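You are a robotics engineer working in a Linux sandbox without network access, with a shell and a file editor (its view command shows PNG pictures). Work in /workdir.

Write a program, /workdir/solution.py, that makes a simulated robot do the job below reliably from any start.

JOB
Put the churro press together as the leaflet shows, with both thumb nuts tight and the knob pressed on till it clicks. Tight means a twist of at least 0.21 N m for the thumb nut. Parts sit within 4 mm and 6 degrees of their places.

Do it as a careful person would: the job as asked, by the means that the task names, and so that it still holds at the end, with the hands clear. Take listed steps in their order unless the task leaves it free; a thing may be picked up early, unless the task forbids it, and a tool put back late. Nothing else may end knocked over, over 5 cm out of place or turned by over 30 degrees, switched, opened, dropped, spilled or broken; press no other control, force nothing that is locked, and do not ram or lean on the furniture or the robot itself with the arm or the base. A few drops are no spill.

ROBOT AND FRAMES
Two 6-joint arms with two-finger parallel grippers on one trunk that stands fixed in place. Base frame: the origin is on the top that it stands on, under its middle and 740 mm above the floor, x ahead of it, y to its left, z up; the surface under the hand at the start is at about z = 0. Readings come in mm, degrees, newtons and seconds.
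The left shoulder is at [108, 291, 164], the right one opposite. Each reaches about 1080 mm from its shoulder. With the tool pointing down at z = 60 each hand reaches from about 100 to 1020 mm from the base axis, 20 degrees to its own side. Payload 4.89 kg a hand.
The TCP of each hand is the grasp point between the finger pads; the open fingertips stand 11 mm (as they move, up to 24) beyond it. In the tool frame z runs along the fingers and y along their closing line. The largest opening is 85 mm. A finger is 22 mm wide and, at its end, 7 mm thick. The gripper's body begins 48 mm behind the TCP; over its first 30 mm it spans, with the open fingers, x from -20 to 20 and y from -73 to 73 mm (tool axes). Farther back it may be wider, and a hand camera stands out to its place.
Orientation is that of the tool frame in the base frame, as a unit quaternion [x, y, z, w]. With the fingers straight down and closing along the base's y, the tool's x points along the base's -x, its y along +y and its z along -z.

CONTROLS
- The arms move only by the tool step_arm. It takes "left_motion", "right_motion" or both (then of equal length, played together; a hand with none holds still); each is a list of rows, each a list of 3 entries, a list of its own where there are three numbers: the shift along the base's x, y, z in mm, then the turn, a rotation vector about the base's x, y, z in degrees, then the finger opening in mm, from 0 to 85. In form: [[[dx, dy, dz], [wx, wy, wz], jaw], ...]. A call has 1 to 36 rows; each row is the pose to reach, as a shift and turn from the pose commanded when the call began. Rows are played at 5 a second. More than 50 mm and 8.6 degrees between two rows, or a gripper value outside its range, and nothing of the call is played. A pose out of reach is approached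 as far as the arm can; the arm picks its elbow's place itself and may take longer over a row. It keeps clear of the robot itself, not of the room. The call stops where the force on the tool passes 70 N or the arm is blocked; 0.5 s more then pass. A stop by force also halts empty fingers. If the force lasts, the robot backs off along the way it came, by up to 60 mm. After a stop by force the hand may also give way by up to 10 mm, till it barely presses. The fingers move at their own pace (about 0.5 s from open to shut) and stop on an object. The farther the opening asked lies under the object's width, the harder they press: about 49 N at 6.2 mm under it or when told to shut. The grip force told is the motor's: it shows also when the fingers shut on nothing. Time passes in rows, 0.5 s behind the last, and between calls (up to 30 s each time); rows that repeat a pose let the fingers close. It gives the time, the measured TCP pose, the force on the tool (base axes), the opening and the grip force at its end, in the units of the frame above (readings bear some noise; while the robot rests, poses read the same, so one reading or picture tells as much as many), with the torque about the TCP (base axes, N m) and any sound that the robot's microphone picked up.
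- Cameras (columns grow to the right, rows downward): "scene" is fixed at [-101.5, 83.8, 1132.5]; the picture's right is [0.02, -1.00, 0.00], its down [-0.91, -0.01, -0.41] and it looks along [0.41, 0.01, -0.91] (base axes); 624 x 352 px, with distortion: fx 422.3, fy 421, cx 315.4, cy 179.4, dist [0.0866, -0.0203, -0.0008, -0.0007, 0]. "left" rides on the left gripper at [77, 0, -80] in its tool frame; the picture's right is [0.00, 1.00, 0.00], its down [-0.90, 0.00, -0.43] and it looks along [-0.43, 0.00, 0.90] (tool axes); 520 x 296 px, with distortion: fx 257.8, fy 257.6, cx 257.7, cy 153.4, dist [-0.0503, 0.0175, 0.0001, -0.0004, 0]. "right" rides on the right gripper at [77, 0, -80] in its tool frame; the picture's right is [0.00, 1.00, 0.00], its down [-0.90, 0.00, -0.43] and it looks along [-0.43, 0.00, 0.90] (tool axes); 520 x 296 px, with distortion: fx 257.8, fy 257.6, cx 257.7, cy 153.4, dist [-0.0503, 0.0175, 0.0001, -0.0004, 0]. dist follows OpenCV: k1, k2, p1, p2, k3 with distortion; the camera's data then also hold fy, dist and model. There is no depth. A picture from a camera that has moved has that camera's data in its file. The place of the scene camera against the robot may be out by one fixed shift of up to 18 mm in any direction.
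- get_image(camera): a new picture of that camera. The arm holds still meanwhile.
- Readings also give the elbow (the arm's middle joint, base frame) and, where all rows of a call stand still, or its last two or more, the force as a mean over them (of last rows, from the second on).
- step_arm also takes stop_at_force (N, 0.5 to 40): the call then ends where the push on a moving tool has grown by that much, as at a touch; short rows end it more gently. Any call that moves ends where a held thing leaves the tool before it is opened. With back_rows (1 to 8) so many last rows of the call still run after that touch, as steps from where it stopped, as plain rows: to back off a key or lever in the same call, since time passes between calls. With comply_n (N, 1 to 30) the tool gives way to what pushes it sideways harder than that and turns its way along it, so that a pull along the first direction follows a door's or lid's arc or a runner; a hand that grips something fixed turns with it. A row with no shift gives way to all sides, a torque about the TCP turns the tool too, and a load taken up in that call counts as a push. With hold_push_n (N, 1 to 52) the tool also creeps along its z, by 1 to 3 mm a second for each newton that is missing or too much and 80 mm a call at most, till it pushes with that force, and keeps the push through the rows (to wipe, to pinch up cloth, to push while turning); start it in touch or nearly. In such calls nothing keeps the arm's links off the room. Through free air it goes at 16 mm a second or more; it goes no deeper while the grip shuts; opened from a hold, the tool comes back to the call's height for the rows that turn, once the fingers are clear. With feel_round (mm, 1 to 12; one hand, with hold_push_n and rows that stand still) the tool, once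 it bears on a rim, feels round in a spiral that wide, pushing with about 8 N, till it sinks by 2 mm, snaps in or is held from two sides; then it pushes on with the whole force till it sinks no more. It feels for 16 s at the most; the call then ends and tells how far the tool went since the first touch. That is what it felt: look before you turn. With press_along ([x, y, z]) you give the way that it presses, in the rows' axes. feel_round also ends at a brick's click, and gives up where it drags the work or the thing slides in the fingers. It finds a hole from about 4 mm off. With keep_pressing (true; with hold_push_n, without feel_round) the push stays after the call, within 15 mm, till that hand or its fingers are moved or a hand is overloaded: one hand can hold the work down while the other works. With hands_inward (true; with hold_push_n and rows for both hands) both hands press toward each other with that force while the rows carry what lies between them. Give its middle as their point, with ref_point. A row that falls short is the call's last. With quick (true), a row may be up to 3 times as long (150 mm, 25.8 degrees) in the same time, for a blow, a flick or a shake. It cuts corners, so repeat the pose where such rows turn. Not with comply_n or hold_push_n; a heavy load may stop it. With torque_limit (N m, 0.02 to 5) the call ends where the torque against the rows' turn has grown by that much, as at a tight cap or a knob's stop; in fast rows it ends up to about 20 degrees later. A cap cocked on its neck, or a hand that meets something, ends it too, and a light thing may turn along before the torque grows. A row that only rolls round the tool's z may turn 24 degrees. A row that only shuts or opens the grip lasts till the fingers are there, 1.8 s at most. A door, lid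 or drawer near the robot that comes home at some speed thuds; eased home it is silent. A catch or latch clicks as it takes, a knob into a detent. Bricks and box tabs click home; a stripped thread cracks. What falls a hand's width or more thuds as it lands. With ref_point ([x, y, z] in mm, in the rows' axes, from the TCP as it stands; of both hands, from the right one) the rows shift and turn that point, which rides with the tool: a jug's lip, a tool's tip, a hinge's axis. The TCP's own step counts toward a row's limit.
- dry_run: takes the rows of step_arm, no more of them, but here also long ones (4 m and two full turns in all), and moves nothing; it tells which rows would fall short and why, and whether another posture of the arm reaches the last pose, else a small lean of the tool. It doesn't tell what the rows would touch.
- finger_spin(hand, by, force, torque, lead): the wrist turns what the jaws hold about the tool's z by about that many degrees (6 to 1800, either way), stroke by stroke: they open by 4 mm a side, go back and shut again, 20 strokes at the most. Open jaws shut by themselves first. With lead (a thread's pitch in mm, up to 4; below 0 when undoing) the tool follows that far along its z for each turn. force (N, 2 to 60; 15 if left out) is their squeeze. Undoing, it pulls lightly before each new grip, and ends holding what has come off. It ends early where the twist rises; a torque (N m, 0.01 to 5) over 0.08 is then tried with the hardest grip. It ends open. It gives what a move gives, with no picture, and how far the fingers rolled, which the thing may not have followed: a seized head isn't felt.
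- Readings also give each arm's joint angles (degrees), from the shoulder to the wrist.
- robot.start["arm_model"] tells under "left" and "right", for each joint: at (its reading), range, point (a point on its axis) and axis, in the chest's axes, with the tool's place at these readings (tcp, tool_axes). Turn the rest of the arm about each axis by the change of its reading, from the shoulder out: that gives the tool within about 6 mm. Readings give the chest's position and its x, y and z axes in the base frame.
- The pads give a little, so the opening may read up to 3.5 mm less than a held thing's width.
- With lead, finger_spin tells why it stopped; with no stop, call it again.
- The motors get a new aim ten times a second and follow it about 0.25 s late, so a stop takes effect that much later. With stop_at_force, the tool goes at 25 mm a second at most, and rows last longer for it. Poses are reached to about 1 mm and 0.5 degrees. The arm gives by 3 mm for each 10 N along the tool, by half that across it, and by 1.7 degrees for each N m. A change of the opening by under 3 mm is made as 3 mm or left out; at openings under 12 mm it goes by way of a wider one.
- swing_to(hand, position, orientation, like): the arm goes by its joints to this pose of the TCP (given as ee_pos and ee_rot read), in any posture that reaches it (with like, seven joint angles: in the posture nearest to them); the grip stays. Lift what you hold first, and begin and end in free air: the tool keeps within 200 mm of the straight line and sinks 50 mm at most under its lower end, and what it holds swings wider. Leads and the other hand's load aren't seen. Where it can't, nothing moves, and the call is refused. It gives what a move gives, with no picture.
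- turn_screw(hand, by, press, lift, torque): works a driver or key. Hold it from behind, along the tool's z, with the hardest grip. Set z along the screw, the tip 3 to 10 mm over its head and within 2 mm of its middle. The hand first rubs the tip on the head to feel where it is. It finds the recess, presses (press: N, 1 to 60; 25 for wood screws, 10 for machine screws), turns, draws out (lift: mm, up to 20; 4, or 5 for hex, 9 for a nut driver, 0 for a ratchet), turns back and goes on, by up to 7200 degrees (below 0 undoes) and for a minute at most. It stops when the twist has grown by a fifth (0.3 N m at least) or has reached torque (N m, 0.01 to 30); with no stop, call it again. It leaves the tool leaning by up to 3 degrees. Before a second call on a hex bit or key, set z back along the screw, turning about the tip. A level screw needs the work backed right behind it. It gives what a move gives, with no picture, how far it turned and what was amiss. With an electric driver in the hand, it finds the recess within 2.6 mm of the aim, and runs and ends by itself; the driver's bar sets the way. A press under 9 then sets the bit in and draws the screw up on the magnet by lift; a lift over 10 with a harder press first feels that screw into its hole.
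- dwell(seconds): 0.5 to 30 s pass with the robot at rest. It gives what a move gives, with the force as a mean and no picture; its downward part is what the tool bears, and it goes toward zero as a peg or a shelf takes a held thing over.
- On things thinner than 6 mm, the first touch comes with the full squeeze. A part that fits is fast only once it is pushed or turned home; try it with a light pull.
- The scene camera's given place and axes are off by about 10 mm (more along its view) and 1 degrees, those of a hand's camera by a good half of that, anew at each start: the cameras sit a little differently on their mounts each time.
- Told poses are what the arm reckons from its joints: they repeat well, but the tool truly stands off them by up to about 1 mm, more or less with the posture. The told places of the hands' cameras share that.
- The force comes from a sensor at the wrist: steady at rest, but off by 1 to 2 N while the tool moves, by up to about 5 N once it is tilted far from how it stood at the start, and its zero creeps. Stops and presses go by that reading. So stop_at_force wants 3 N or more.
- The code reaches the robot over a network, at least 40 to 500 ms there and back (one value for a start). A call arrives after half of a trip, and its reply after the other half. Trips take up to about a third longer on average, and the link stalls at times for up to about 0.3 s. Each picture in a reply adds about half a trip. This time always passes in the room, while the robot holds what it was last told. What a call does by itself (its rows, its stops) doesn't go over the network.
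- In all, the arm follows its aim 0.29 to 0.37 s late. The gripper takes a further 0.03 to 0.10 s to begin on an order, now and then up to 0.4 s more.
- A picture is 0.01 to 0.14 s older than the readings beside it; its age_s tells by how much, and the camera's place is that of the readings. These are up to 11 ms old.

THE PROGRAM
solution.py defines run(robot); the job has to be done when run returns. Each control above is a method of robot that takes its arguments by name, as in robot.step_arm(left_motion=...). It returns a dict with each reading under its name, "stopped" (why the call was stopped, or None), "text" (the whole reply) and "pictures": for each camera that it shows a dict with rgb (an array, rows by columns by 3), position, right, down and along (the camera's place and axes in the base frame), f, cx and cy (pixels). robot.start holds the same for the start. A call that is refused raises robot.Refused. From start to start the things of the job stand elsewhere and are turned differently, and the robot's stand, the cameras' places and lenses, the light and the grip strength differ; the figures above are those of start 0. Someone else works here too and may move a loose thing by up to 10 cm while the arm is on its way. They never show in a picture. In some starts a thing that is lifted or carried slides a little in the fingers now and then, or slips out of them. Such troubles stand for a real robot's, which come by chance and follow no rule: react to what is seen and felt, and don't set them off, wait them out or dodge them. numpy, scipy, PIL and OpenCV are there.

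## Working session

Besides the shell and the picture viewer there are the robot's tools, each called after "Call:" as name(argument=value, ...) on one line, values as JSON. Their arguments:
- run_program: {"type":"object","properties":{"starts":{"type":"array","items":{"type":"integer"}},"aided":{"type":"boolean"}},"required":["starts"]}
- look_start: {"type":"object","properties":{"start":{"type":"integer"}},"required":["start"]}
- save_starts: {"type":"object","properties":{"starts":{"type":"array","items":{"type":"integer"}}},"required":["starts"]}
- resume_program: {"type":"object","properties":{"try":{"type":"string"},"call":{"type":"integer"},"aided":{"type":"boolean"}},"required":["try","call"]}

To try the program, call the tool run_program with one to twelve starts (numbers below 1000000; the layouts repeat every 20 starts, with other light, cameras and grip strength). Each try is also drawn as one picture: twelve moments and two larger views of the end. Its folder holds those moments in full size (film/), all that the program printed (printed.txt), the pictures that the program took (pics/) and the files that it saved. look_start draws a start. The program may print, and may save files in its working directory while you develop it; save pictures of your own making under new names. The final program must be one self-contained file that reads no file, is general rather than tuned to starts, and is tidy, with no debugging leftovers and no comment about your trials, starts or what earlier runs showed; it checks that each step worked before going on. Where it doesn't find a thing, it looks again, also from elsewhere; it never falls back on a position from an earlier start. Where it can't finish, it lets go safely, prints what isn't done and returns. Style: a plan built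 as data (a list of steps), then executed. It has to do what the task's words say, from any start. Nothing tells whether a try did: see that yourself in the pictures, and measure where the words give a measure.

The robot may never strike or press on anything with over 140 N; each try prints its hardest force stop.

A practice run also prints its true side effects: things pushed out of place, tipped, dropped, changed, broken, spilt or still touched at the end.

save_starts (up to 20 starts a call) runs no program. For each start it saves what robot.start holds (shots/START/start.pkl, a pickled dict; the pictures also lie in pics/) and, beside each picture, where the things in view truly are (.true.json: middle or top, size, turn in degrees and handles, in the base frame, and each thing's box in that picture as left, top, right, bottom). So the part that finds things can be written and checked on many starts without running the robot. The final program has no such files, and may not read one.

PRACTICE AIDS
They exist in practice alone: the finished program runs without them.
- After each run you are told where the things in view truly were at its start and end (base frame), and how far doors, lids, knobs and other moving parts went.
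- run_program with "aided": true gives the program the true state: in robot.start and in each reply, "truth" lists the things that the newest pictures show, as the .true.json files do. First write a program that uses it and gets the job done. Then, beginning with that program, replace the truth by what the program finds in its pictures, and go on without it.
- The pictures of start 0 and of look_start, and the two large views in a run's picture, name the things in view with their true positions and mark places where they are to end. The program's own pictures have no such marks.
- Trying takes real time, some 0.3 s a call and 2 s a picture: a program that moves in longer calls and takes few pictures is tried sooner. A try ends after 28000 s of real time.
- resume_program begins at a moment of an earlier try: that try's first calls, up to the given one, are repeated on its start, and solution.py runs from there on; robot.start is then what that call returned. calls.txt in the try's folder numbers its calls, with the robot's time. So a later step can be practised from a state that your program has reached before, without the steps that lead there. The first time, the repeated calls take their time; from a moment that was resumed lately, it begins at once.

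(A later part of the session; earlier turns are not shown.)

```bash
cd /workdir/runs; grep -n "force on the tool p\|passed 70\|blocked" 035_start47/log.txt | cut -c1-200 | head -3; awk '/DROP barrel/{f=1} f' 035_start49/log.txt | grep -v " pic \|   rec \|none" | cut -c1-150 | grep -v "^  #" | sed -n '1,14p'; echo; awk '/DROP plunger/{f=1} f' 035_start51/log.txt | grep  "idn\|FIND_LY" | cut -c1-150 | head; echo; grep "Setback\|^PLAN.*turn\|FIND_LY\|^SHOVE\|PUT_DOWN" 035_start48/log.txt | cut -c1-125 | sed -n '3,200p' | grep -v "dropped" | head -70
```

```text
234:  #140 356.7 l n24  [359.5, 13.9, 65.4] F [3.1, -3.0, -1.9] T [-0.07, 0.04, 0.05] w 0.0 0.0 stopped in row 3 (left hand): the force on the tool passed its limit a {'stops so far': '1, the hardest 
Setback: DROP barrel off 51 z 282 -> [([192.0, 209.0, 25.0], 90)]
Setback: dropped
LOSE barrel [278.4  89.1 246. ]
LOSE barrel [311.2  99.7 129.3]
   idn barrel 3 views [ 58.3 307.8  25.4] y-20.7 l90.0 merit 0.73 n408
FIND_LYING barrel 3 views [ 58.3 307.8  25.4] y-20.7 l90.0 err [ 2.  -1.9  0.4] tilt 90 yaw -111.0 [24s]
PLAN barrel right turn 180 slant -65 goal [151.3  59.2   0. ] y-56.7 l0.0 park 0 
SIGHT barrel err [ 1.8 -1.4  0.4] tilt 90 yaw -111.0 
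SIGHT barrel err [ 2.5 -1.3  0.4] tilt 90 yaw -111.0 
SIGHT barrel err [ 2.6 -1.1  0.4] tilt 90 yaw -111.0 
LOSE barrel [105.6 290.9  25.4]
CHECK_GRIP [ 63.2   0.3 -43.3] y-1.5 l63.9 nominal -87.2 lean 88 err [ 1.5 -0.5 -0.9] tilt 89 yaw -113.0 
PUT_DOWN [151.3  59.2   0. ] y-56.7 l0.0
Setback: the right arm has no clear way

   idn plunger 3 views [450.1 234.7  22.6] y56.4 l96.0 merit 0.38 n305
FIND_LYING plunger 3 views None [([395.0, 151.0, 17.0], 94)] [221s]
   idn plunger 3 views [194.3 234.3  22.6] y95.4 l96.0 merit 0.29 n331
   idn plunger 3 views [378.2 126.6  19.8] y153.4 l70.0 merit 0.19 n295
   idn plunger 3 views [193.6 237.7  22.6] y95.5 l96.0 merit 0.27 n333
FIND_LYING plunger 6 views None [([395.0, 151.0, 17.0], 94)] [302s]
FIND_LYING plunger 16 views None [([395.0, 151.0, 17.0], 94)] [265s]
FIND_LYING plunger 16 views None [([395.0, 151.0, 17.0], 94)] [264s]
FIND_LYING plunger 16 views None [([395.0, 151.0, 17.0], 94)] [292s]
FIND_LYING plunger 11 views None [([395.0, 151.0, 17.0], 94)] [277s]

PLAN barrel left turn 345 slant 0 goal [261.7  50.1  79.1] y-54.9 l0.0 park 0 
Setback: DROP barrel off 28 z 282 -> [([73.0, 86.0, 30.0], 96)]
FIND_LYING barrel 3 views [129.1 132.7  25.2] y-10.9 l84.0 err [ 1.6 -1.   0.4] tilt 96 yaw -104.0 [27s]
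PLAN barrel left turn 0 slant 85 goal [316.8 246.7  25.4] y60.8 l90.0 park 0 
PUT_DOWN [316.8 246.7  25.4] y60.8 l90.0
FIND_LYING barrel 3 views [316.2 248.   25.4] y61.4 l90.0 err [ 2.2  1.9 -0.6] tilt 90 yaw -29.0 [26s]
PLAN barrel left turn 0 slant 45 goal [341.1 290.3   0. ] y-119.2 l0.0 park 0 
PUT_DOWN [341.1 290.3   0. ] y-119.2 l0.0
Setback: the barrel slipped out of the fingers
FIND_LYING barrel 1 views [177.5 410.2  25.4] y46.3 l90.0 err [2.1 1.3 0.4] tilt 90 yaw -43.0 [19s]
PLAN barrel left turn 0 slant 45 goal [301.2 250.2   0. ] y111.8 l0.0 park 0 
PUT_DOWN [301.2 250.2   0. ] y111.8 l0.0
FIND_LYING barrel 3 views [312.7 221.2  25.4] y112.9 l90.0 err [ 1.3  2.3 -0.6] tilt 90 yaw 22.0 [23s]
PLAN barrel right turn 0 slant 45 goal [382.  -69.6   0. ] y31.1 l0.0 park 13 [14s]
Setback: the right arm fell short
PLAN barrel right turn 180 slant -65 goal [382.  -69.6   0. ] y-88.9 l0.0 park 8 [5s]
PUT_DOWN [382.  -69.6   0. ] y-88.9 l0.0
Setback: the barrel slipped out of the fingers
FIND_LYING barrel 3 views [258.8 341.2  25.4] y-63.1 l90.0 err [ 1.5 -0.4 -0.6] tilt 90 yaw 27.0 [25s]
PLAN barrel left turn 180 slant -55 goal [341.1 290.3   0. ] y60.8 l0.0 park 0 
PUT_DOWN [341.1 290.3   0. ] y60.8 l0.0
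PLAN barrel left turn 300 slant 0 goal [261.7  50.1  79.1] y-124.9 l0.0 park 0 
Setback: the barrel slipped out of the fingers
FIND_LYING plunger 3 views [446.  223.1  23. ] y-33.2 l96.0 err [1.4 1.1 0.3] tilt 96 yaw 47.0 [217s]
FIND_LYING barrel 3 views [342.7 115.3  25.4] y105.1 l90.0 err [0.7 1.5 0.4] tilt 90 yaw -164.0 [30s]
PLAN barrel right turn 0 slant 45 goal [341.3 210.3   0. ] y114.8 l0.0 park 16 
PUT_DOWN [341.3 210.3   0. ] y114.8 l0.0
PLAN barrel left turn 225 slant 0 goal [261.7  50.1  79.1] y55.1 l0.0 park 18 
PLAN plunger right turn 180 slant -55 goal [341.3 210.3   0. ] y-65.2 l0.0 park 12 
PUT_DOWN [341.3 210.3   0. ] y-65.2 l0.0
PLAN plunger left turn 45 slant 0 goal [261.7  50.1  79.1] y-44.9 l0.0 park 19 
Setback: DROP plunger off 1 z 327 -> [([-0.0, 2.0, 162.0], 0)]
PLAN yoke left turn 180 slant 0 goal [261.7  50.1 179.1] y-89.9 l0.0 park 17 
Setback: DROP yoke off 26 z 291 -> [([-110.0, -46.0, 6.0], 180)]
FIND_LYING yoke 3 views [308.4 -61.    0. ] y13.2 l0.0 err [ 0.4 -1.   0. ] tilt 180 yaw 13.0 [35s]
PLAN yoke left turn 0 slant -25 goal [ 462.4 -229.4    0. ] y-108.1 l0.0 park 0 
Setback: the hand touched something on its way down to the yoke
FIND_LYING yoke 3 views [308.4 -60.9   0. ] y13.1 l0.0 err [ 0.4 -0.9  0. ] tilt 180 yaw 13.0 [41s]
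PLAN yoke left turn 180 slant 25 goal [ 462.4 -229.4    0. ] y-48.1 l0.0 park 0 
Setback: the hand touched something on its way down to the yoke
FIND_LYING yoke 3 views [308.5 -60.7   0. ] y13.1 l0.0 err [ 0.5 -0.7  0. ] tilt 180 yaw 13.0 [42s]
PLAN yoke right turn 0 slant -25 goal [ 462.4 -229.4    0. ] y7.8 l0.0 park 18 
PUT_DOWN [ 462.4 -229.4    0. ] y7.8 l0.0
PLAN yoke right turn 0 slant 0 goal [261.7  50.1 179.1] y90.1 l0.0 park 0 
PLAN yoke right turn 0 slant 0 goal [261.7  50.1 179.1] y90.1 l0.0 park 0 
PLAN thumb nut right turn 15 slant 0 goal [261.9  -1.9 199.1] y90.1 l0.0 park 0 
Setback: the thumb nut slipped out of the fingers
FIND_LYING thumb nut 3 views [ 337.3 -241.     0. ] y0.0 l0.0 err [ 0.3  0.  -0.5] tilt 0 yaw 85.0 [14s]
PLAN thumb nut right turn 15 slant 0 goal [261.9  -1.9 199.1] y90.1 l0.0 park 0 
Setback: the thumb nut slipped out of the fingers
FIND_LYING thumb nut 3 views [ 333.4 -242.3    0. ] y0.0 l0.0 err [ 0.4 -0.3 -0.5] tilt 0 yaw 95.0 [14s]
PLAN thumb nut right turn 15 slant 0 goal [261.9  -1.9 199.1] y90.1 l0.0 park 0 
Setback: DROP thumb nut off 14 z 273 -> [([-135.0, -32.0, 8.0], 0)]
FIND_LYING thumb nut 3 views [294.6 -84.7   0. ] y0.0 l0.0 err [ 0.6  0.3 -0.5] tilt 0 yaw -135.0 [15s]
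PLAN thumb nut right turn 75 slant 0 goal [261.9  -1.9 199.1] y90.1 l0.0 park 0 
PLAN thumb nut right turn 60 slant 0 goal [261.6 102.1 199.1] y90.1 l0.0 park 0 
Setback: DROP thumb nut off 56 z 293 -> [([-52.0, 2.0, 199.0], 0)]
FIND_LYING thumb nut 3 views None [([-93.0, 83.0, 8.0], 180)] [22s]
FIND_LYING thumb nut 6 views None [([260.0, -2.0, 199.0], 0), ([-93.0, 83.0, 8.0], 180)] [22s]
FIND_LYING thumb nut 16 views None [([260.0, -2.0, 199.0], 0), ([-93.0, 83.0, 8.0], 180)] [25s]
FIND_LYING thumb nut 16 views None [([-93.0, 83.0, 8.0], 180)] [26s]
FIND_LYING thumb nut 16 views [ 298.4 -138.6   14.8] y180.0 l180.0 err [  38.4 -136.6 -191.7] tilt 0 yaw -130.0 [23s]
PLAN thumb nut right turn 45 slant 135 goal [ 387.7 -194.8   14.9] y135.8 l90.0 park 0 
Setback: the fingers missed the thumb nut
FIND_LYING knob 3 views [ 187.1 -126.     9.8] y-59.8 l65.0 err [ 0.8 -1.3  1. ] tilt 65 yaw 71.0 [44s]
FIND_LYING thumb nut 3 views None [([-93.0, 83.0, 8.0], 180)] [20s]
FIND_LYING thumb nut 6 views None [([260.0, -2.0, 199.0], 0), ([-93.0, 83.0, 8.0], 180)] [15s]
FIND_LYING thumb nut 16 views [-92.3  82.4  14.8] y180.0 l180.0 err [ 0.7 -0.6 -0.7] tilt 180 yaw -173.0 [20s]
PLAN thumb nut right turn 315 slant 135 goal [337.9 257.   14.9] y-63.4 l90.0 park 6 
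PUT_DOWN [337.9 257.   14.9] y-63.4 l90.0
```

```bash
cd /workdir/dev; wc -l src/*.py; cat build.py; cat ed.py
```

```text
  292 src/10_shapes.py
  234 src/20_vision.py
  137 src/25_overlay.py
  212 src/30_arms.py
  170 src/40_cell.py
  177 src/45_scout.py
  316 src/50_hands.py
  281 src/60_job.py
 1819 total
import sys,glob
s=''.join(open(f).read() for f in sorted(glob.glob('/workdir/dev/src/[0-9]*.py')))
if sys.argv[1] in('dev','torture'): s+=open('/workdir/dev/spy.txt').read()
if sys.argv[1]=='torture':
    a=sys.argv[2:]+['nozzle barrel plunger yoke nut knob','1','60','8'][len(sys.argv)-2:]
    s+=open('/workdir/dev/torture.txt').read().replace('__ONLY__',repr(a[0].split())).replace('__TIMES__',a[1]).replace('__R__',a[2])
    assert 'range(24)' in s; s=s.replace('range(24)',f'range({a[3]})')
compile(s,'solution.py','exec'); open('/workdir/solution.py','w').write(s); print(s.count('\n'),'lines')
if sys.argv[1]=='resume':
    s+=open('/workdir/dev/spy.txt').read()+open('/workdir/dev/resume.txt').read().replace('__N__',sys.argv[2]).replace('__SETUP__',sys.argv[3]).replace('__PLAN__',sys.argv[4])
    compile(s,'solution.py','exec'); open('/workdir/solution.py','w').write(s)
def sub(f,a,b,n=1):
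    f=f if '/' in f or '.' in f else __import__('glob').glob(f'/workdir/dev/src/{f}*')[0]
    s=open(f).read(); assert s.count(a)>=1,(f,a); open(f,'w').write(s.replace(a,b,n))
```

```bash
cd /workdir/dev; cat src/50_hands.py
```

```text
# ---------------------------------------------------------------- taking things and putting them down

LIFT = 45       # a part is carried at least so high, which is over all the low ones
PUSH = 70       # how far a thing is pushed at a time
SLANTS = (0, *range(-175, 180, 10))


@dataclass
class Errand:
    """How to take a thing and where to bring it."""
    arm: Arm
    turn: float             # of the hand round the thing
    slant: float
    jaw: float = 85         # the opening on the way down
    goal: np.ndarray = None     # the thing's pose at the end
    parking: list = ()          # the other arm's way out

    def grasp(self, thing):
        return self.arm.spot_for(thing.frame @ upright(0, 0, 0, self.turn) @ thing.kind.hold(self.slant))


def wide_jaw(kind):
    return min(85, kind.width + 24)


def firm_jaw(kind):
    return max(0, kind.width - 9) if kind.width > 20 else 0


def workable(spot):
    """Whether a hand at this spot points down steeply enough, with its jaws level."""
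    return -66 < spot[4] < 52 and abs(spot[5]) < 6


@cache
def leaving(kind, slant):
    """The most upright rest in which a hand with this slant and no yaw can leave a thing, or None."""
    for rest, turn in product(kind.rests(leaning=False), (0, 180)):
        frame = upright(0, 0, 0, turn) @ rest @ upright(0, 0, 0, turn)
        spot = spot_of(frame @ kind.hold(slant), 0)
        if workable(spot) and lowest(placed(spot, gripper_balls(wide_jaw(kind)))) > 0:
            return frame
    return None


class Porter(Scout):
    """Plans errands, picks things up and puts them down."""

    def __init__(self, robot):
        super().__init__(robot)
        self.failed = []        # (arm, spot) that the arm set out for in vain
        self.awkward = []       # (thing, place) from where it had to be moved

    def failures(self, arm, spot):
        return sum(other is arm and abs(place - spot).max() < 22 for other, place in self.failed)

    def free_places(self, thing, arm, slant, ignoring):
        """The ways for the arm to leave the thing on a free place of the table, as (its pose, the hand's spots)."""
        kind, rest = thing.kind, leaving(thing.kind, slant)
        if rest is None:
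            return
        righting = [other for other in SLANTS
                    if leaving(kind, other) is not None and lean_of(leaving(kind, other)) < lean_of(rest) - 5]
        opened = gripper_balls(wide_jaw(kind))
        here = (arm.spot if arm.load else thing.frame[:3, 3])[:2]
        points = moved(self.stand.frame, grid(spread(360, 40), spread(240, 40), [8]))
        solids = [*self.solids([thing]), *self.room()]
        free = np.min([shape.gaps(moved(inv(frame), points)) for shape, frame in solids], axis=0) - kind.extent(rest)
        from_arms = cdist(points[:, :2], [each.base[:2] for each in self.arms])
        good = ((free > 15) & (from_arms.min(1) > 290) & (from_arms.max(1) < 780) & (points[:, 0] > 120)
                & (norm(points - self.stand.frame[:3, 3], axis=1) > 165))
        cost = norm(points[:, :2] - here, axis=1) - 4 * np.minimum(free, 80) - 10 * np.minimum(free, 40)
        cost += sum(300 * (norm(points[:, :2] - place, axis=1) < 60) for each, place in self.awkward if each is thing)
        for point in points[good][np.argsort(cost[good])]:
            for yaw in (0, 60, -60, 120, -120):
                goal = upright(*point[:2], 0, arm.heading(pose(point)) + yaw) @ rest
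                spot = arm.spot_for(goal @ kind.hold(slant))
                if (not self.failures(arm, spot) and self.column_gap(arm, spot, opened, [thing, *ignoring]) > 12
                        and (not righting or self.grasps(Thing(kind, goal), righting, [thing, *ignoring], 10))):
                    yield goal, [raised(spot, 30), spot]
                    break

    def look_spot(self, thing, errand, ignoring=()):
        """From where the hand checks on a thing before it goes down to it."""
        grasp = errand.grasp(thing)
        for z in np.arange(max(LOOK_HEIGHT, thing.top() + 70), grasp[2], -10):
            if self.clearance(errand.arm, at_height(grasp, z), gripper_balls(errand.jaw), [thing, *ignoring]) > 3:
                return at_height(grasp, z)
        return grasp

    def grasps(self, thing, slants, ignoring, least_gap=1.5):
        """Errands, as yet without a goal, for all the ways to take a thing; the most promising come first."""
        kind, options = thing.kind, []
        if sum(norm(place[:3] - kind.middle(thing.frame)) < 40 for _, place in self.failed) > 3:
            return []
        for arm, slant, turn in product(self.arms, slants, range(0, 360, 15 if kind.round else 180)):
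            errand, rest = Errand(arm, turn, slant), leaving(kind, slant)
            grasp = errand.grasp(thing)
            if rest is None or not workable(grasp) or self.failures(arm, grasp) > 1:
                continue
            for errand.jaw, cost in ((wide_jaw(kind), 0), (kind.width + 12, 15)):
                gap = self.column_gap(arm, grasp, gripper_balls(errand.jaw), [thing, *ignoring])
                if gap > least_gap:
                    _, reach, _, yaw, pitch, roll = arm.polar(grasp)
                    cost += lean_of(rest) + max(abs(pitch), lean_of(rest @ kind.hold(slant))) + 3 * abs(roll)
                    cost += abs(yaw) / 30 + abs(reach - 420) / 40 - min(gap, 25)
                    options.append((cost + 6 * (arm.stand is None) + 30 * self.failures(arm, grasp), errand))
                    break
        return [errand for _, errand in sorted(options, key=lambda option: option[0])]

    def plan(self, thing, slants, destinations, ignoring=()):
        """The best errand that takes the thing to one of the destinations, or None."""
        tries, unheeded = Counter(), [thing, *ignoring]
        for errand in self.grasps(thing, slants, ignoring):
            arm, grasp, opened = errand.arm, errand.grasp(thing), gripper_balls(errand.jaw)
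            family, laden = (arm, round(errand.slant / 30)), laden_balls(thing.kind, inv(thing.kind.hold(errand.slant)))
            tries[family] += 1
            if tries[family] > 8:
                continue
            approach = self.route(arm, arm.spot, self.look_spot(thing, errand, ignoring), opened, ignoring)
            for errand.goal, spots in islice(destinations(arm, errand.slant, unheeded), 4) if approach else ():
                carry = self.route(arm, raised(grasp, LIFT), spots[0], laden, unheeded)
                if carry:
                    way = approach + through([approach[-1], grasp, *carry, *spots])
                    errand.parking = self.parking(arm, way, opened, ignoring)
                    if errand.parking is not None:
                        return errand
                    tries[family] += 2
        return None

    def plan_aside(self, thing, ignoring=()):
        return self.plan(thing, SLANTS, partial(self.free_places, thing), ignoring)

    def sight(self, arm, thing, doubt):
        """Looks whether the thing is still at its place, and refines that; a slanted hand may not see it."""
        views, blockers = [self.look(arm)], self.solids([thing])
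        match = recognise(views, thing.kind, thing.frame, blockers, doubt)
        if match.count > 20 and (match.merit < 0.35 or shifted(views, thing.kind, match, blockers)):
            self.decoys.append((thing.kind, thing.kind.middle(thing.frame)))
            self.lose(thing, thing.kind.middle(thing.frame))
            raise Setback(f"the {thing.kind.name} is not where it was")
        if match.count > 20:
            thing.frame = match.frame

    def grasp(self, thing, errand):
        """Goes down to a thing, looking on the way, and shuts the fingers on it."""
        def centre(doubt):
            self.sight(arm, thing, doubt)
            if self.column_gap(arm, errand.grasp(thing), arm.balls(), [thing]) < -4:
                raise Setback(f"the {kind.name} can't be taken from this side")
            arm.play(through([arm.spot, at_height(errand.grasp(thing), arm.spot[2])]))

        arm, kind, grasp = errand.arm, thing.kind, errand.grasp(thing)
        self.failed.append((arm, grasp))
        self.other(arm).play(errand.parking)
        arm.set_jaw(errand.jaw)
        self.travel(arm, self.look_spot(thing, errand), [grasp])
        centre(9)
        for rise in (min(thing.top() + 10 - lowest(placed(grasp, arm.balls())), arm.spot[2] - grasp[2]), 0):
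            spot = raised(errand.grasp(thing), rise)
            if arm.feel_to(spot):
                arm.play([raised(arm.spot, 1)])
            if arm.spot[2] > spot[2] + 4:
                self.lose(thing, kind.middle(thing.frame))
                raise Setback(f"the hand touched something on its way down to the {kind.name}")
            centre(4.5)
        frame = thing.frame @ upright(0, 0, 0, errand.turn)
        self.lose(thing, kind.middle(frame))
        arm.set_jaw(firm_jaw(kind))
        if abs(arm.width() - kind.width) > 3:
            raise Setback(f"the fingers missed the {kind.name}")
        self.failed.pop()
        arm.load, arm.grip = thing, inv(hand_pose(arm.spot)) @ frame

    def lift(self, arm):
        kind = arm.load.kind
        if arm.feel_to(raised(arm.spot, LIFT), force=15):
            self.put_straight_down(arm)
            raise Setback(f"the {kind.name} is stuck")
        self.check_grip(arm)

    @staticmethod
    def slack(arm):
        """Half of how far the held thing can slide down in the fingers."""
        return (arm.load.kind.height - arm.load.kind.grip) / 2 * (lean_of(arm.grip) < 10)

    def check_grip(self, arm):
        """Measures how the part sits in the fingers: as before, slid down, or in any other way."""
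        view, kind = self.look(arm), arm.load.kind
        hand = view.tool @ FLIP
        frame, pads = hand @ arm.grip, hand @ pose((0, 0, 10 - fingertip(kind.width)))
        level, slide = upright(*pads[:3, 3], arm.spot[3]), self.slack(arm)
        sway = (0.7, 1.4, 0) if kind.height > 50 else (0, 0, 0)
        same, slid, free = (refine([view], kind, start, doubt, self.solids(), about) for start, doubt, about in (
            (frame, (1.4, 0.5, 1.4, *sway), pads),
            (pose((0, 0, -slide)) @ frame, (1.4, 0.5, slide + 4, *sway), level),
            (frame, (9, 0.5, 15, 0.7, 21, 0 if kind.round else 0.7), pads)))
        match, _ = max((same, 0), (slid, 2.5), (free, 8),     # a change must be borne out by so many more edge points
                       key=lambda fit: fit[0].merit * min(same.count, 2 * fit[0].count) - fit[1])
        if match.merit < 0.3:
            raise Setback(f"the {kind.name} sits badly in the fingers")
        arm.grip = inv(hand) @ match.frame
        return view

    def let_go(self, arm):
        """Leaves the held thing where it is; unless that is upright on the table, it has to be looked for."""
        thing, frame = arm.load, arm.measured() @ arm.grip
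        thing.frame, arm.load = frame, None
        try:
            arm.set_jaw(thing.kind.width + 12)
            self.back_off(arm)
        finally:
            if lean_of(frame) < 5 and abs(frame[2, 3]) < 5:
                thing.frame = upright(*frame[:2, 3], 0, bearing(frame[:, 0]))
            else:
                self.lose(thing, thing.kind.middle(frame))

    def put_down(self, arm, goal):
        """Sets the held thing gently onto the table."""
        spot = arm.spot_for(goal @ inv(arm.grip))
        self.failed.append((arm, spot))
        self.travel(arm, raised(spot, 30 + 2 * self.slack(arm)))
        with suppress(Setback):
            self.check_grip(arm)
        spot = arm.spot_for(goal @ inv(arm.grip))
        arm.play(through([arm.spot, at_height(spot, arm.spot[2])]))
        path = through([arm.spot, raised(spot, 8)], 5) + through([raised(spot, 8), raised(spot, -30)], 1.5)
        if not arm.play(path, stop_at_force=5):
            raise Setback("the table was not felt")
        self.failed.pop()
        self.let_go(arm)

    def put_straight_down(self, arm):
        arm.feel_to(raised(arm.spot, -10 - lowest(placed(arm.spot, arm.balls()))), stride=3)
        self.let_go(arm)

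    def put_aside(self, thing, errand):
        if lean_of(errand.goal) > lean_of(thing.frame) - 5:
            self.awkward.append((thing, thing.kind.middle(thing.frame)[:2]))
        self.grasp(thing, errand)
        self.lift(errand.arm)
        self.put_down(errand.arm, errand.goal)

    def pushes(self, thing):
        """The directions in which a thing can be pushed, as (gain, direction); more room or a toppled yoke gain."""
        def room(shift):
            return min(gap_to(np.array([[*(thing.kind.middle(thing.frame) + shift)[:2], 70, 0]]), solids), 100)

        feet = Shape(tubes=[(*arm.base[:2], 200, 0, 0, 200) for arm in self.arms])
        solids = [*self.solids([thing]), *self.room(), (feet, np.eye(4))]
        hull = hull_balls(thing.kind, pose((0, 0, PLATE[2] + 2)) @ thing.frame)
        for way in np.c_[(*Shape.circle(16, 2 * np.pi), np.zeros(16))]:
            gaps = [gap_to(hull + (*way * far, 0), solids) for far in np.linspace(0, PUSH, 7)]
            gain = room(way * PUSH) - room(0) + 100 * abs(way @ thing.frame[:3, 2]) * (not thing.kind.round)
            if min(gaps) >= min(gaps[0], 2) - 1 and gain > -20:
                yield gain, way

    def strokes(self, thing):
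        """The ways to push a thing with shut fingertips, as (arm, spots): from behind it, or else from on top."""
        middle, shut = thing.kind.middle(thing.frame), gripper_balls(0)
        height = 23 if not thing.kind.round and thing.top() > 28 else PLATE[2] + 3
        end = thing.frame[:3, 2 if thing.kind.round else 0] * (thing.kind.extent(thing.frame) - 12)
        points = [middle, middle - end, middle + end] if norm(end) > 30 else [middle]
        options = product(self.pushes(thing), (1, 0.7, 0.4, 0, -0.25), points)
        for (_, way), share, point in sorted(options, key=lambda option: -option[0][0] - 30 * option[1]):
            behind = next(far for far in range(0, 200, 2)
                          if gap_to(np.array([[*(point - far * way), 0]]), [(thing.kind, thing.frame)]) > 19)
            tips = point - share * behind * way
            for pitch, yaw, arm in product((0, -30, 30, -55), (0, 180, 90, 270, 45, 135, 225, 315), self.arms):
                start = arm.spot_for(hand_pose((*tips, bearing(way) + yaw, pitch, 0)) @ pose((0, 0, fingertip(0))))
                start = raised(start, height - lowest(placed(start, shut)))
                while start[2] < 120 and gap_to(placed(raised(start, 4), shut), [(thing.kind, thing.frame)]) < 0:
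                    start = raised(start, 2)
                stroke = through([start, start + (*way * (PUSH + 10), 0, 0, 0)], 20)
                if not self.failures(arm, start) and all(
                        self.column_gap(arm, spot, shut, [thing]) > 2 for spot in [start, *stroke]):
                    yield arm, [start, *stroke]

    def shove(self, thing):
        """Pushes a thing that can't be gripped into the open; a yoke on its edge falls flat."""
        for arm, (start, *stroke) in islice(self.strokes(thing), 12):
            over = raised(start, thing.top() + 15 - lowest(placed(start, gripper_balls(0))))
            path = self.route(arm, arm.spot, over, gripper_balls(0))
            if path and self.parking(arm, [*path, start, *stroke], gripper_balls(0)) is not None:
                self.failed.append((arm, start))
                arm.set_jaw(0)
                self.travel(arm, over, [start, *stroke])
                self.lose(thing, thing.kind.middle(thing.frame) + (stroke[-1] - start)[:3] / 2)
                arm.feel_to(raised(start, -2), force=4, stride=2)
                arm.feel_to(at_height(stroke[-1], arm.spot[2]), force=10)
                arm.play([arm.spot + (start - stroke[-1]) / 8 + (0, 0, 5, 0, 0, 0)])
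                return True
        return False

    def free_hands(self):
        """Puts down what is still held, and raises the hands."""
        for arm in self.arms:
            if arm.load and abs(arm.width() - arm.load.kind.width) > 4:
                self.lose(arm.load, arm.load.kind.middle(arm.measured() @ arm.grip))
                arm.load = None
            if arm.load:
                self.back_off(arm)
                with suppress(Setback):
                    self.check_grip(arm)
                slant = round(np.degrees(np.arctan2(-arm.grip[2, 0], arm.grip[2, 2])))
                for goal, spots in islice(self.free_places(arm.load, arm, slant, ()), 8):
                    if self.route(arm, arm.spot, spots[0], arm.balls()):
                        self.put_down(arm, goal)
                        break
                else:
                    self.put_straight_down(arm)
            if arm.width() > arm.jaw + 2:
                arm.set_jaw(min(85, arm.width() + 12))
            self.back_off(arm, LOOK_HEIGHT)
```

```bash
cd /workdir/dev; cat src/30_arms.py src/40_cell.py
```

```text
# ---------------------------------------------------------------- arms

FLIP = pose(turn=(0, 180, 0))       # from a hand's frame (z up, camera behind its x) to its tool frame
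UPPER_ARM, FOREARM, WRIST_OFFSET, WRIST_LINK, TOOL_LENGTH = 425, 392, 134, 100, 242
FULL_STRETCH = UPPER_ARM + FOREARM - 12
MAST = Shape(tubes=[(0, 0, 50, 0, 0, 140), (-55, 0, 35, 0, 0, 1200)])
INWARD = 80                         # how far an arm may swing towards the mast


def hand_pose(spot):
    """A spot is (x, y, z, yaw, pitch, roll) of the TCP; with no pitch and roll the fingers point down."""
    return upright(*spot[:4]) @ pose(turn=(0, -spot[4], 0)) @ pose(turn=(spot[5], 0, 0))


def spot_of(frame, near_yaw):
    pitch, roll = np.arctan2(frame[2, 0], norm(frame[2, 1:3])), np.arctan2(frame[2, 1], frame[2, 2])
    return np.r_[frame[:3, 3], near_yaw + wrapped(bearing(frame[:, 0]) - near_yaw), np.degrees([pitch, roll])]


def raised(spot, by):
    return spot + (0, 0, by, 0, 0, 0)


def at_height(spot, z):
    return raised(spot, z - spot[2])


@cache
def gripper_balls(jaw):
    """Balls (x, y, z, radius) in the hand's frame that cover the gripper and its camera."""
    tip, half = -fingertip(jaw), jaw / 2
    balls = [(0, 0, 122, 39), (-83, 0, 92, 21), (-55, 0, 108, 11), (42, 0, 94, 17), (42, 0, 112, 17)]
    for side in (-1, 1):
        balls += [(x, side * (half + 3.5), tip + z, 4.5) for x in (-7, 0, 7) for z in (4, 12, 22, 32)]
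        balls += [(x, side * (half + 9), tip + z, 6) for x in (-4, 4) for z in (18, 30)]
        balls += [(x, side * y, z, 11) for x in (-6, 6) for y, z in
                  ((half + 6, tip + 48), (half + 18, tip + 48), (half / 2 + 38, tip + 70), (58, tip + 93))]
        balls += [(0, side * y, z, 20) for y, z in ((12, 68), (22, 84))]
    return np.array(balls, float)


def hull_balls(kind, frame):
    return np.insert(moved(frame, kind.hull()), 3, 0, axis=1)


def laden_balls(kind, grip):
    """The gripper with a thing in its jaws; grip is the thing's pose in the hand's frame."""
    return np.vstack([gripper_balls(kind.width), hull_balls(kind, grip)])


def placed(spot, balls):
    return np.c_[moved(hand_pose(spot), balls[:, :3]), balls[:, 3]]


def lowest(balls):
    return (balls[:, 2] - balls[:, 3]).min()


def beads(start, end, radius):
    count = int(norm(end - start) / (0.8 * radius)) + 2
    return np.c_[np.linspace(start, end, count), np.full(count, radius)]


def gap_between(balls, others):
    return (cdist(balls[:, :3], others[:, :3]) - balls[:, 3:] - others[:, 3]).min()


def gap_to(balls, solids):
    """The least gap between the balls and the (shape, pose) pairs."""
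    gaps = [shape.gaps(moved(inv(frame), balls[:, :3])) - balls[:, 3] for shape, frame in solids]
    return np.min(gaps, initial=1000)


def through(spots, stride=40.0):
    """The spots, a stride apart at most, on straight lines from the first of the given ones through the rest."""
    path = []
    for start, end in zip(spots, spots[1:]):
        count = int(np.ceil(max(1, norm((end - start)[:3]) / stride, abs(end - start)[3:].sum() / 8)))
        path += list(np.linspace(start, end, count + 1)[1:])
    return path


class Arm:
    """One arm: where its links stand at a spot, and the calls that move it."""

    def __init__(self, robot, hand):
        self.robot, self.hand, self.reading = robot, hand, robot.start
        self.side = 1 if hand == "left" else -1
        self.base = np.add(robot.start["chest position"], robot.start["arm_model"][hand]["point"][0])
        self.jaw = min(85.0, self.width())
        self.spot = self.spot_for(self.measured())
        self.settled = False                # whether a picture's data have confirmed the spot
        self.mounts = []                    # per picture, the camera's told pose on the tool
        self.stand = None                   # the stand's pose as this arm reckons it, once it has looked closely
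        self.load = self.grip = None        # the thing in the jaws, and its pose in the hand's frame
        self.sounds = []                    # what the microphone picked up during its moves

    def read(self, name):
        return np.array(self.reading[f"{self.hand}_{name}"], float)

    def width(self):
        return float(self.read("grip_width"))

    def measured(self):
        return pose(self.read("ee_pos"), Rotation.from_quat(self.read("ee_rot")).as_rotvec(degrees=True)) @ FLIP

    def locate(self, picture):
        """The tool's pose by a picture's camera data, which are less noisy than the readings."""
        self.mounts.append(inv(self.measured() @ FLIP) @ told_camera(picture))
        tool = told_camera(picture) @ inv(np.mean(self.mounts, axis=0))
        self.spot = self.spot + (spot_of(tool @ FLIP, self.spot[3]) - self.spot) * (0.4 if self.settled else 1)
        self.settled = True
        return tool

    def balls(self):
        return laden_balls(self.load.kind, self.grip) if self.load else gripper_balls(self.jaw)

    def heading(self, frame):
        """The direction of the arm's plane with the hand at this pose."""
        reach = (moved(frame, (0, 0, TOOL_LENGTH)) - self.base)[:2]
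        return bearing(reach) + self.side * np.degrees(np.arcsin(min(1.0, WRIST_OFFSET / norm(reach))))

    def spot_for(self, frame):
        return spot_of(frame, self.heading(frame))

    def polar(self, spot):
        """A spot as (heading, the wrist's reach, z, yaw from the heading, pitch, roll)."""
        frame = hand_pose(spot)
        heading = self.heading(frame)
        reach = (moved(frame, (0, 0, TOOL_LENGTH)) - self.base) @ upright(0, 0, 0, heading)[:3, 0]
        return np.r_[heading, reach, spot[2], spot[3] - heading, spot[4:]]

    def cartesian(self, polar):
        heading, reach, z, yaw = polar[:4]
        wrist = moved(upright(*self.base, heading), (reach, -self.side * WRIST_OFFSET, 0))
        spot = np.r_[wrist[:2], z, heading + yaw, polar[4:]]
        spot[:2] -= TOOL_LENGTH * hand_pose(spot)[:2, 2]
        return spot

    def sweep(self, polars):
        """The spots on a way through these polar places, which swings round the arm's base."""
        path = [self.cartesian(polars[0])]
        for start, end in zip(polars, polars[1:]):
            turn, reach, rise, yaw, pitch, roll = end - start
            length = norm((np.radians(turn) * (max(start[1], end[1]) + 60), reach, rise)) + 4.3 * abs(pitch)
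            count = int(np.ceil(max(1, length / 38, (abs(turn + yaw) + abs(pitch) + abs(roll)) / 7.9)))
            path += [self.cartesian(polar) for polar in np.linspace(start, end, count + 1)[1:]]
        return path

    def shoulder(self, heading):
        return beads(self.base, moved(upright(*self.base, heading), (0, -150 * self.side, 0)), 62)

    def links(self, spot):
        """Per link from the foot to the gripper, balls that cover it; None where the arm can't take the spot."""
        frame = hand_pose(spot)
        wrist, heading = moved(frame, (0, 0, TOOL_LENGTH)), self.heading(frame)
        ahead, up = upright(0, 0, 0, heading)[:3, 0], np.array([0, 0, 1.0])
        inward = self.side * np.array([ahead[1], -ahead[0], 0])
        link = self.side * unit(np.cross(frame[:3, 2], inward))
        knuckle = wrist - WRIST_LINK * link
        reach = knuckle - WRIST_OFFSET * inward - self.base
        span = norm(reach)
        twist = max(abs(spot[3] - heading), abs(bearing(link @ frame[:3, :3])))
        if twist > 168 or self.side * heading < -INWARD or reach @ ahead < 40 or not 135 < span < FULL_STRETCH:
            return None
        rise = np.arctan2(reach[2], reach @ ahead) + np.arccos(
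            (UPPER_ARM ** 2 + span ** 2 - FOREARM ** 2) / (2 * UPPER_ARM * span))
        elbow = self.base + UPPER_ARM * (np.cos(rise) * ahead + np.sin(rise) * up)
        return [beads(self.base * (1, 1, 0), self.base, 66), self.shoulder(heading),
                beads(self.base + 138 * inward, elbow + 138 * inward, 50),
                beads(elbow + 150 * inward, elbow + 10 * inward, 62), beads(elbow, self.base + reach, 44),
                beads(self.base + reach, knuckle, 46), beads(knuckle, wrist, 46),
                beads(wrist, moved(frame, (0, 0, 150)), 44)]

    def body(self, spot, hand_balls):
        return np.vstack([*(self.links(spot) or ()), placed(spot, hand_balls)])

    def play(self, path, jaw=None, retreating=False, **stop_at):
        """Runs through the spots, a row each; tells whether the stop that was asked for came."""
        self.jaw = self.jaw if jaw is None else float(jaw)
        for first in range(0, len(path), 36):
            start, spots = self.spot, path[first:first + 36]
            turns = Rotation.from_matrix([(hand_pose(spot) @ inv(hand_pose(start)))[:3, :3] for spot in spots])
            rows = [[(spot - start)[:3].tolist(), turn.tolist(), self.jaw]
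                    for spot, turn in zip(spots, turns.as_rotvec(degrees=True))]
            self.reading = self.robot.step_arm(**{f"{self.hand}_motion": rows}, **stop_at)
            self.spot = spots[-1].copy()
            self.sounds += [self.reading["heard"]] if "heard" in self.reading else []
            stop, short = self.reading["stopped"] or "", "out of reach" in self.reading["text"]
            if "row's line" in stop and np.allclose(at_height(self.spot, start[2]), start):
                self.spot[2] = self.measured()[2, 3]
            elif stop or short:
                self.spot, self.settled = self.spot_for(self.measured()), False
            if self.load and abs(self.width() - self.load.kind.width) > 4:
                raise Setback(f"the {self.load.kind.name} slipped out of the fingers")
            if "blocked" in stop and not retreating:
                passed = [start, *spots[:norm(np.subtract(spots, self.spot), axis=1).argmin()]]
                self.play(through([self.spot, *passed[:-4:-1]]), retreating=True)
            if short or stop and "asked" not in stop:
                raise Setback(f"the {self.hand} arm " + (stop or "fell short"))
            if stop:
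                return True
        return False

    def feel_to(self, spot, force=6.0, stride=5.0):
        """Goes slowly to the spot; tells whether it touched something first."""
        return self.play(through([self.spot, spot], stride), stop_at_force=force)

    def set_jaw(self, jaw):
        self.play([self.spot] * 2, jaw)


# ---------------------------------------------------------------- the work cell: what stands where, and ways round it

CORNER = Shape(boxes=[((-2000, 435, 0), (2000, 2000, 2000)), ((745, -2000, 0), (2000, 2000, 2000))])
SIDES = Shape(boxes=[CORNER.boxes[1], ((-2000, -2000, 0), (-745, 2000, 2000))])
TABLE = (640, 430)      # half its size, about the stand and in the stand's axes
LOOK_HEIGHT = 235       # of the TCP: the fingers stay over all loose parts
CEILING = 480
BERTH = 50              # a part is raised this far from the stand


@dataclass(eq=False)
class Thing:
    kind: Shape
    frame: np.ndarray = None        # None while it is held or missing
    last_seen: np.ndarray = None    # where to look first when it is missing
    fastened: bool = False          # screwed tight or clicked on
    fixed: bool = False             # seen to be home on the press

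    def top(self):
        return moved(self.frame, self.kind.hull())[:, 2].max()


class Cell:
    """Keeps track of the things and the arms, and moves the arms clear of them and of each other."""

    def __init__(self, robot):
        self.robot = robot
        self.arms = [Arm(robot, hand) for hand in HANDS]
        self.stand, self.leaflet = Thing(STAND, fixed=True), Thing(LEAFLET)
        self.parts = [Thing(kind) for kind in (NOZZLE, BARREL, PLUNGER, YOKE, NUT, NUT, KNOB)]
        self.loose = [Thing(RING), *self.parts]
        self.things = [self.stand, self.leaflet, *self.loose]

    def other(self, arm):
        return self.arms[arm is self.arms[0]]

    def solids(self, ignoring=()):
        return [(thing.kind, thing.frame) for thing in self.things if thing.frame is not None and thing not in ignoring]

    def room(self):
        """The mast, and the walls as far as they are known: one is behind the leaflet and one to its right."""
        if self.stand.frame is None:
            return [(MAST, np.eye(4))]
        if self.leaflet.frame is None:
            return [(MAST, np.eye(4)), (SIDES, self.stand.frame)]
        behind = moved(inv(self.stand.frame), self.leaflet.frame[:3, 3])[1] > 0
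        return [(MAST, np.eye(4)), (CORNER, self.stand.frame @ upright(0, 0, 0, 0 if behind else 180))]

    def clearance(self, arm, spot, hand_balls, ignoring=(), floor=0):
        """The gap between the arm and the things; -inf where it can't be or meets the floor, the room or itself."""
        links, hand = arm.links(spot), placed(spot, hand_balls)
        if links is None or lowest(hand) < floor or lowest(np.vstack(links[4:])) < 15:
            return -np.inf
        balls = np.vstack([np.vstack(links[1:]) + (0, 0, 0, 8), hand])
        firm = min(gap_between(hand, np.vstack(links[:5])) - 25,
                   gap_between(np.vstack(links[5:]), np.vstack(links[:3])) - 44, gap_to(balls, self.room()) + 4)
        return min(firm + 2, gap_to(balls, self.solids(ignoring))) if firm > 0 else -np.inf

    def column_gap(self, arm, spot, hand_balls, ignoring=()):
        """The least clearance on the way straight down to the spot."""
        gaps = [self.clearance(arm, spot, hand_balls, ignoring)]
        for rise in (20, 45, 75, 110, 150):
            if gaps[-1] > 0 and arm.links(raised(spot, rise)) is not None:
                gaps.append(self.clearance(arm, raised(spot, rise), hand_balls, ignoring))
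        return min(gaps)

    def route(self, arm, start, goal, hand_balls, ignoring=(), avoid=None):
        """The lowest clear way from over the start to over the goal, or None; avoid is the other arm's body."""
        def lifted(spot, height):
            while height > spot[2] and arm.links(at_height(spot, height)) is None:
                height -= 15
            return at_height(spot, max(height, spot[2]))

        def gap(spot):
            if avoid is not None and gap_between(arm.body(spot, hand_balls), avoid) < least_apart:
                return -np.inf
            return self.clearance(arm, spot, hand_balls, ignoring, floor=20)

        headings = np.linspace(arm.polar(start)[0], arm.polar(goal)[0], 25)
        enough = min(20, gap_to(np.vstack([arm.shoulder(heading) for heading in headings]), self.solids(ignoring)) - 9)
        best, found = 2, None
        if enough < best:
            return None
        least_apart = 0 if avoid is None else min(30, gap_between(arm.body(start, hand_balls), avoid) - 3)
        within_bounds = self.clearance(arm, start, hand_balls, self.things, -20) > 0      # if not, any way out will do
        for height in np.arange(min(start[2], goal[2]), max(CEILING, start[2], goal[2]) + 1, 25):
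            first, last = (arm.polar(lifted(spot, height)) for spot in (start, goal))
            for reach, shares in ((0, ()), (300, (0.5,)), (480, (0.5,)), (300, (0, 1)), (200, (0, 1))):
                middle = [first + share * (last - first) for share in shares]
                middle = [np.r_[polar[0], reach, height, polar[3:]] for polar in middle]
                path, least = arm.sweep([first, *middle, last]), np.inf
                if all((least := min(least, gap(spot))) > best for spot in [*path[:int(within_bounds)], *path[:0:-1]]):
                    best, found = least + 2, through([start, *path])
                    if least >= enough:
                        return found
        return found

    def kept_low(self, arm, path):
        """The same way, rising only shortly before it must: a part that slips out falls no farther than need be."""
        def cramped(spot):
            from_press = gap_to(hull_balls(arm.load.kind, hand_pose(spot) @ arm.grip), [(STAND, self.stand.frame)])
            return from_press < BERTH * (path[-1][2] > 150) or self.clearance(arm, spot, arm.balls(), floor=20) < 18

        level = [spot for spot, before in zip(path, [arm.spot, *path]) if norm(at_height(spot - before, 0)) > 0.01]
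        lowered = [arm.spot]
        for index, spot in enumerate(level):
            z = lowered[-1][2]
            while z < spot[2] and any(cramped(at_height(ahead, z)) for ahead in [lowered[-1], *level[index:index + 2]]):
                z = min(z + 20, spot[2])
            lowered += [at_height(lowered[-1], z)] * int(z > lowered[-1][2]) + [at_height(spot, z)]
        return lowered

    def parking(self, arm, spots, hand_balls, ignoring=()):
        """The way, empty if need be, by which the other arm gets clear of these spots; None if there is none."""
        other = self.other(arm)
        swept = np.vstack([arm.body(spot, hand_balls) for spot in spots])
        swept = swept[np.unique(np.rint(swept / 12), axis=0, return_index=True)[1]]
        here, now = other.polar(other.spot), gap_between(other.body(other.spot, other.balls()), swept)
        if now > 45:
            return []
        places = []
        for turn, reach, z in grid(spread(105, 15), (180, 300, 430, 580), (360, 500)):
            spot = other.cartesian(np.r_[here[0] + turn, reach, z, np.clip(here[3], -150, 150), 0, 0])
            if self.clearance(other, spot, other.balls(), ignoring) > 12:
                apart = gap_between(other.body(spot, other.balls()), swept)
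                if apart > max(25, now + 5):
                    places.append((abs(turn) / 5 - min(apart, 100), spot))
        for _, spot in sorted(places, key=lambda place: place[0])[:20]:
            path = self.route(other, other.spot, spot, other.balls(), ignoring, arm.body(arm.spot, arm.balls()))
            if path:
                return path + through([path[-1], spot])
        return [] if now > 25 else None

    def travel(self, arm, goal, onward=()):
        """Moves the arm to the goal, with the other one out of the way, also of the spots that come next."""
        path = self.route(arm, arm.spot, goal, arm.balls())
        if path and arm.load:
            path = self.kept_low(arm, path)
            path = through([*path, at_height(goal, max(goal[2], path[-1][2]))], 30)
        parking = path and self.parking(arm, [*path, *through([path[-1], goal]), *onward], arm.balls())
        if parking is None:
            raise Setback(f"the {arm.hand} arm has no clear way")
        self.other(arm).play(parking)
        arm.play(path)
        if path[-1][2] > goal[2] + 0.1 and arm.feel_to(goal):
            raise Setback(f"the {arm.hand} hand touched something on its way down")

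    def back_off(self, arm, least=0):
        """Raises the hand slowly till it is clear of the things, and to the least height if there is room."""
        def roomy(spot):
            apart = gap_between(arm.body(spot, arm.balls()), other.body(other.spot, other.balls()))
            return spot[2] < least + 5 and apart > 30 and self.clearance(arm, spot, arm.balls()) > 3

        spot, other = arm.spot, self.other(arm)
        while spot[2] < 420 and (arm.links(raised(spot, 10)) or not arm.links(spot)) and (
                gap_to(placed(spot, arm.balls()), self.solids()) < 12 or roomy(raised(spot, 10))):
            spot = raised(spot, 10)
        if spot[2] > arm.spot[2] and arm.feel_to(spot, force=12):
            raise Setback(f"the {arm.hand} hand caught on something as it rose")

    def drawn_back(self, arm, heading, reach, yaw):
        """A polar place high over the table, as near to this reach as leaves the elbow clear of the walls."""
        heading = arm.side * max(arm.side * heading, 5 - INWARD)
        for reach in range(reach, 520, 20):
            elbow = arm.links(arm.cartesian(np.r_[heading, reach, 440, 0, 0, 0]))[3]
            if gap_to(elbow, self.room()) > 15 and (self.stand.frame is not None or abs(elbow[:, 1]).max() < 530):
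                break
        return np.r_[heading, reach, 440, yaw, 0, 0]
```

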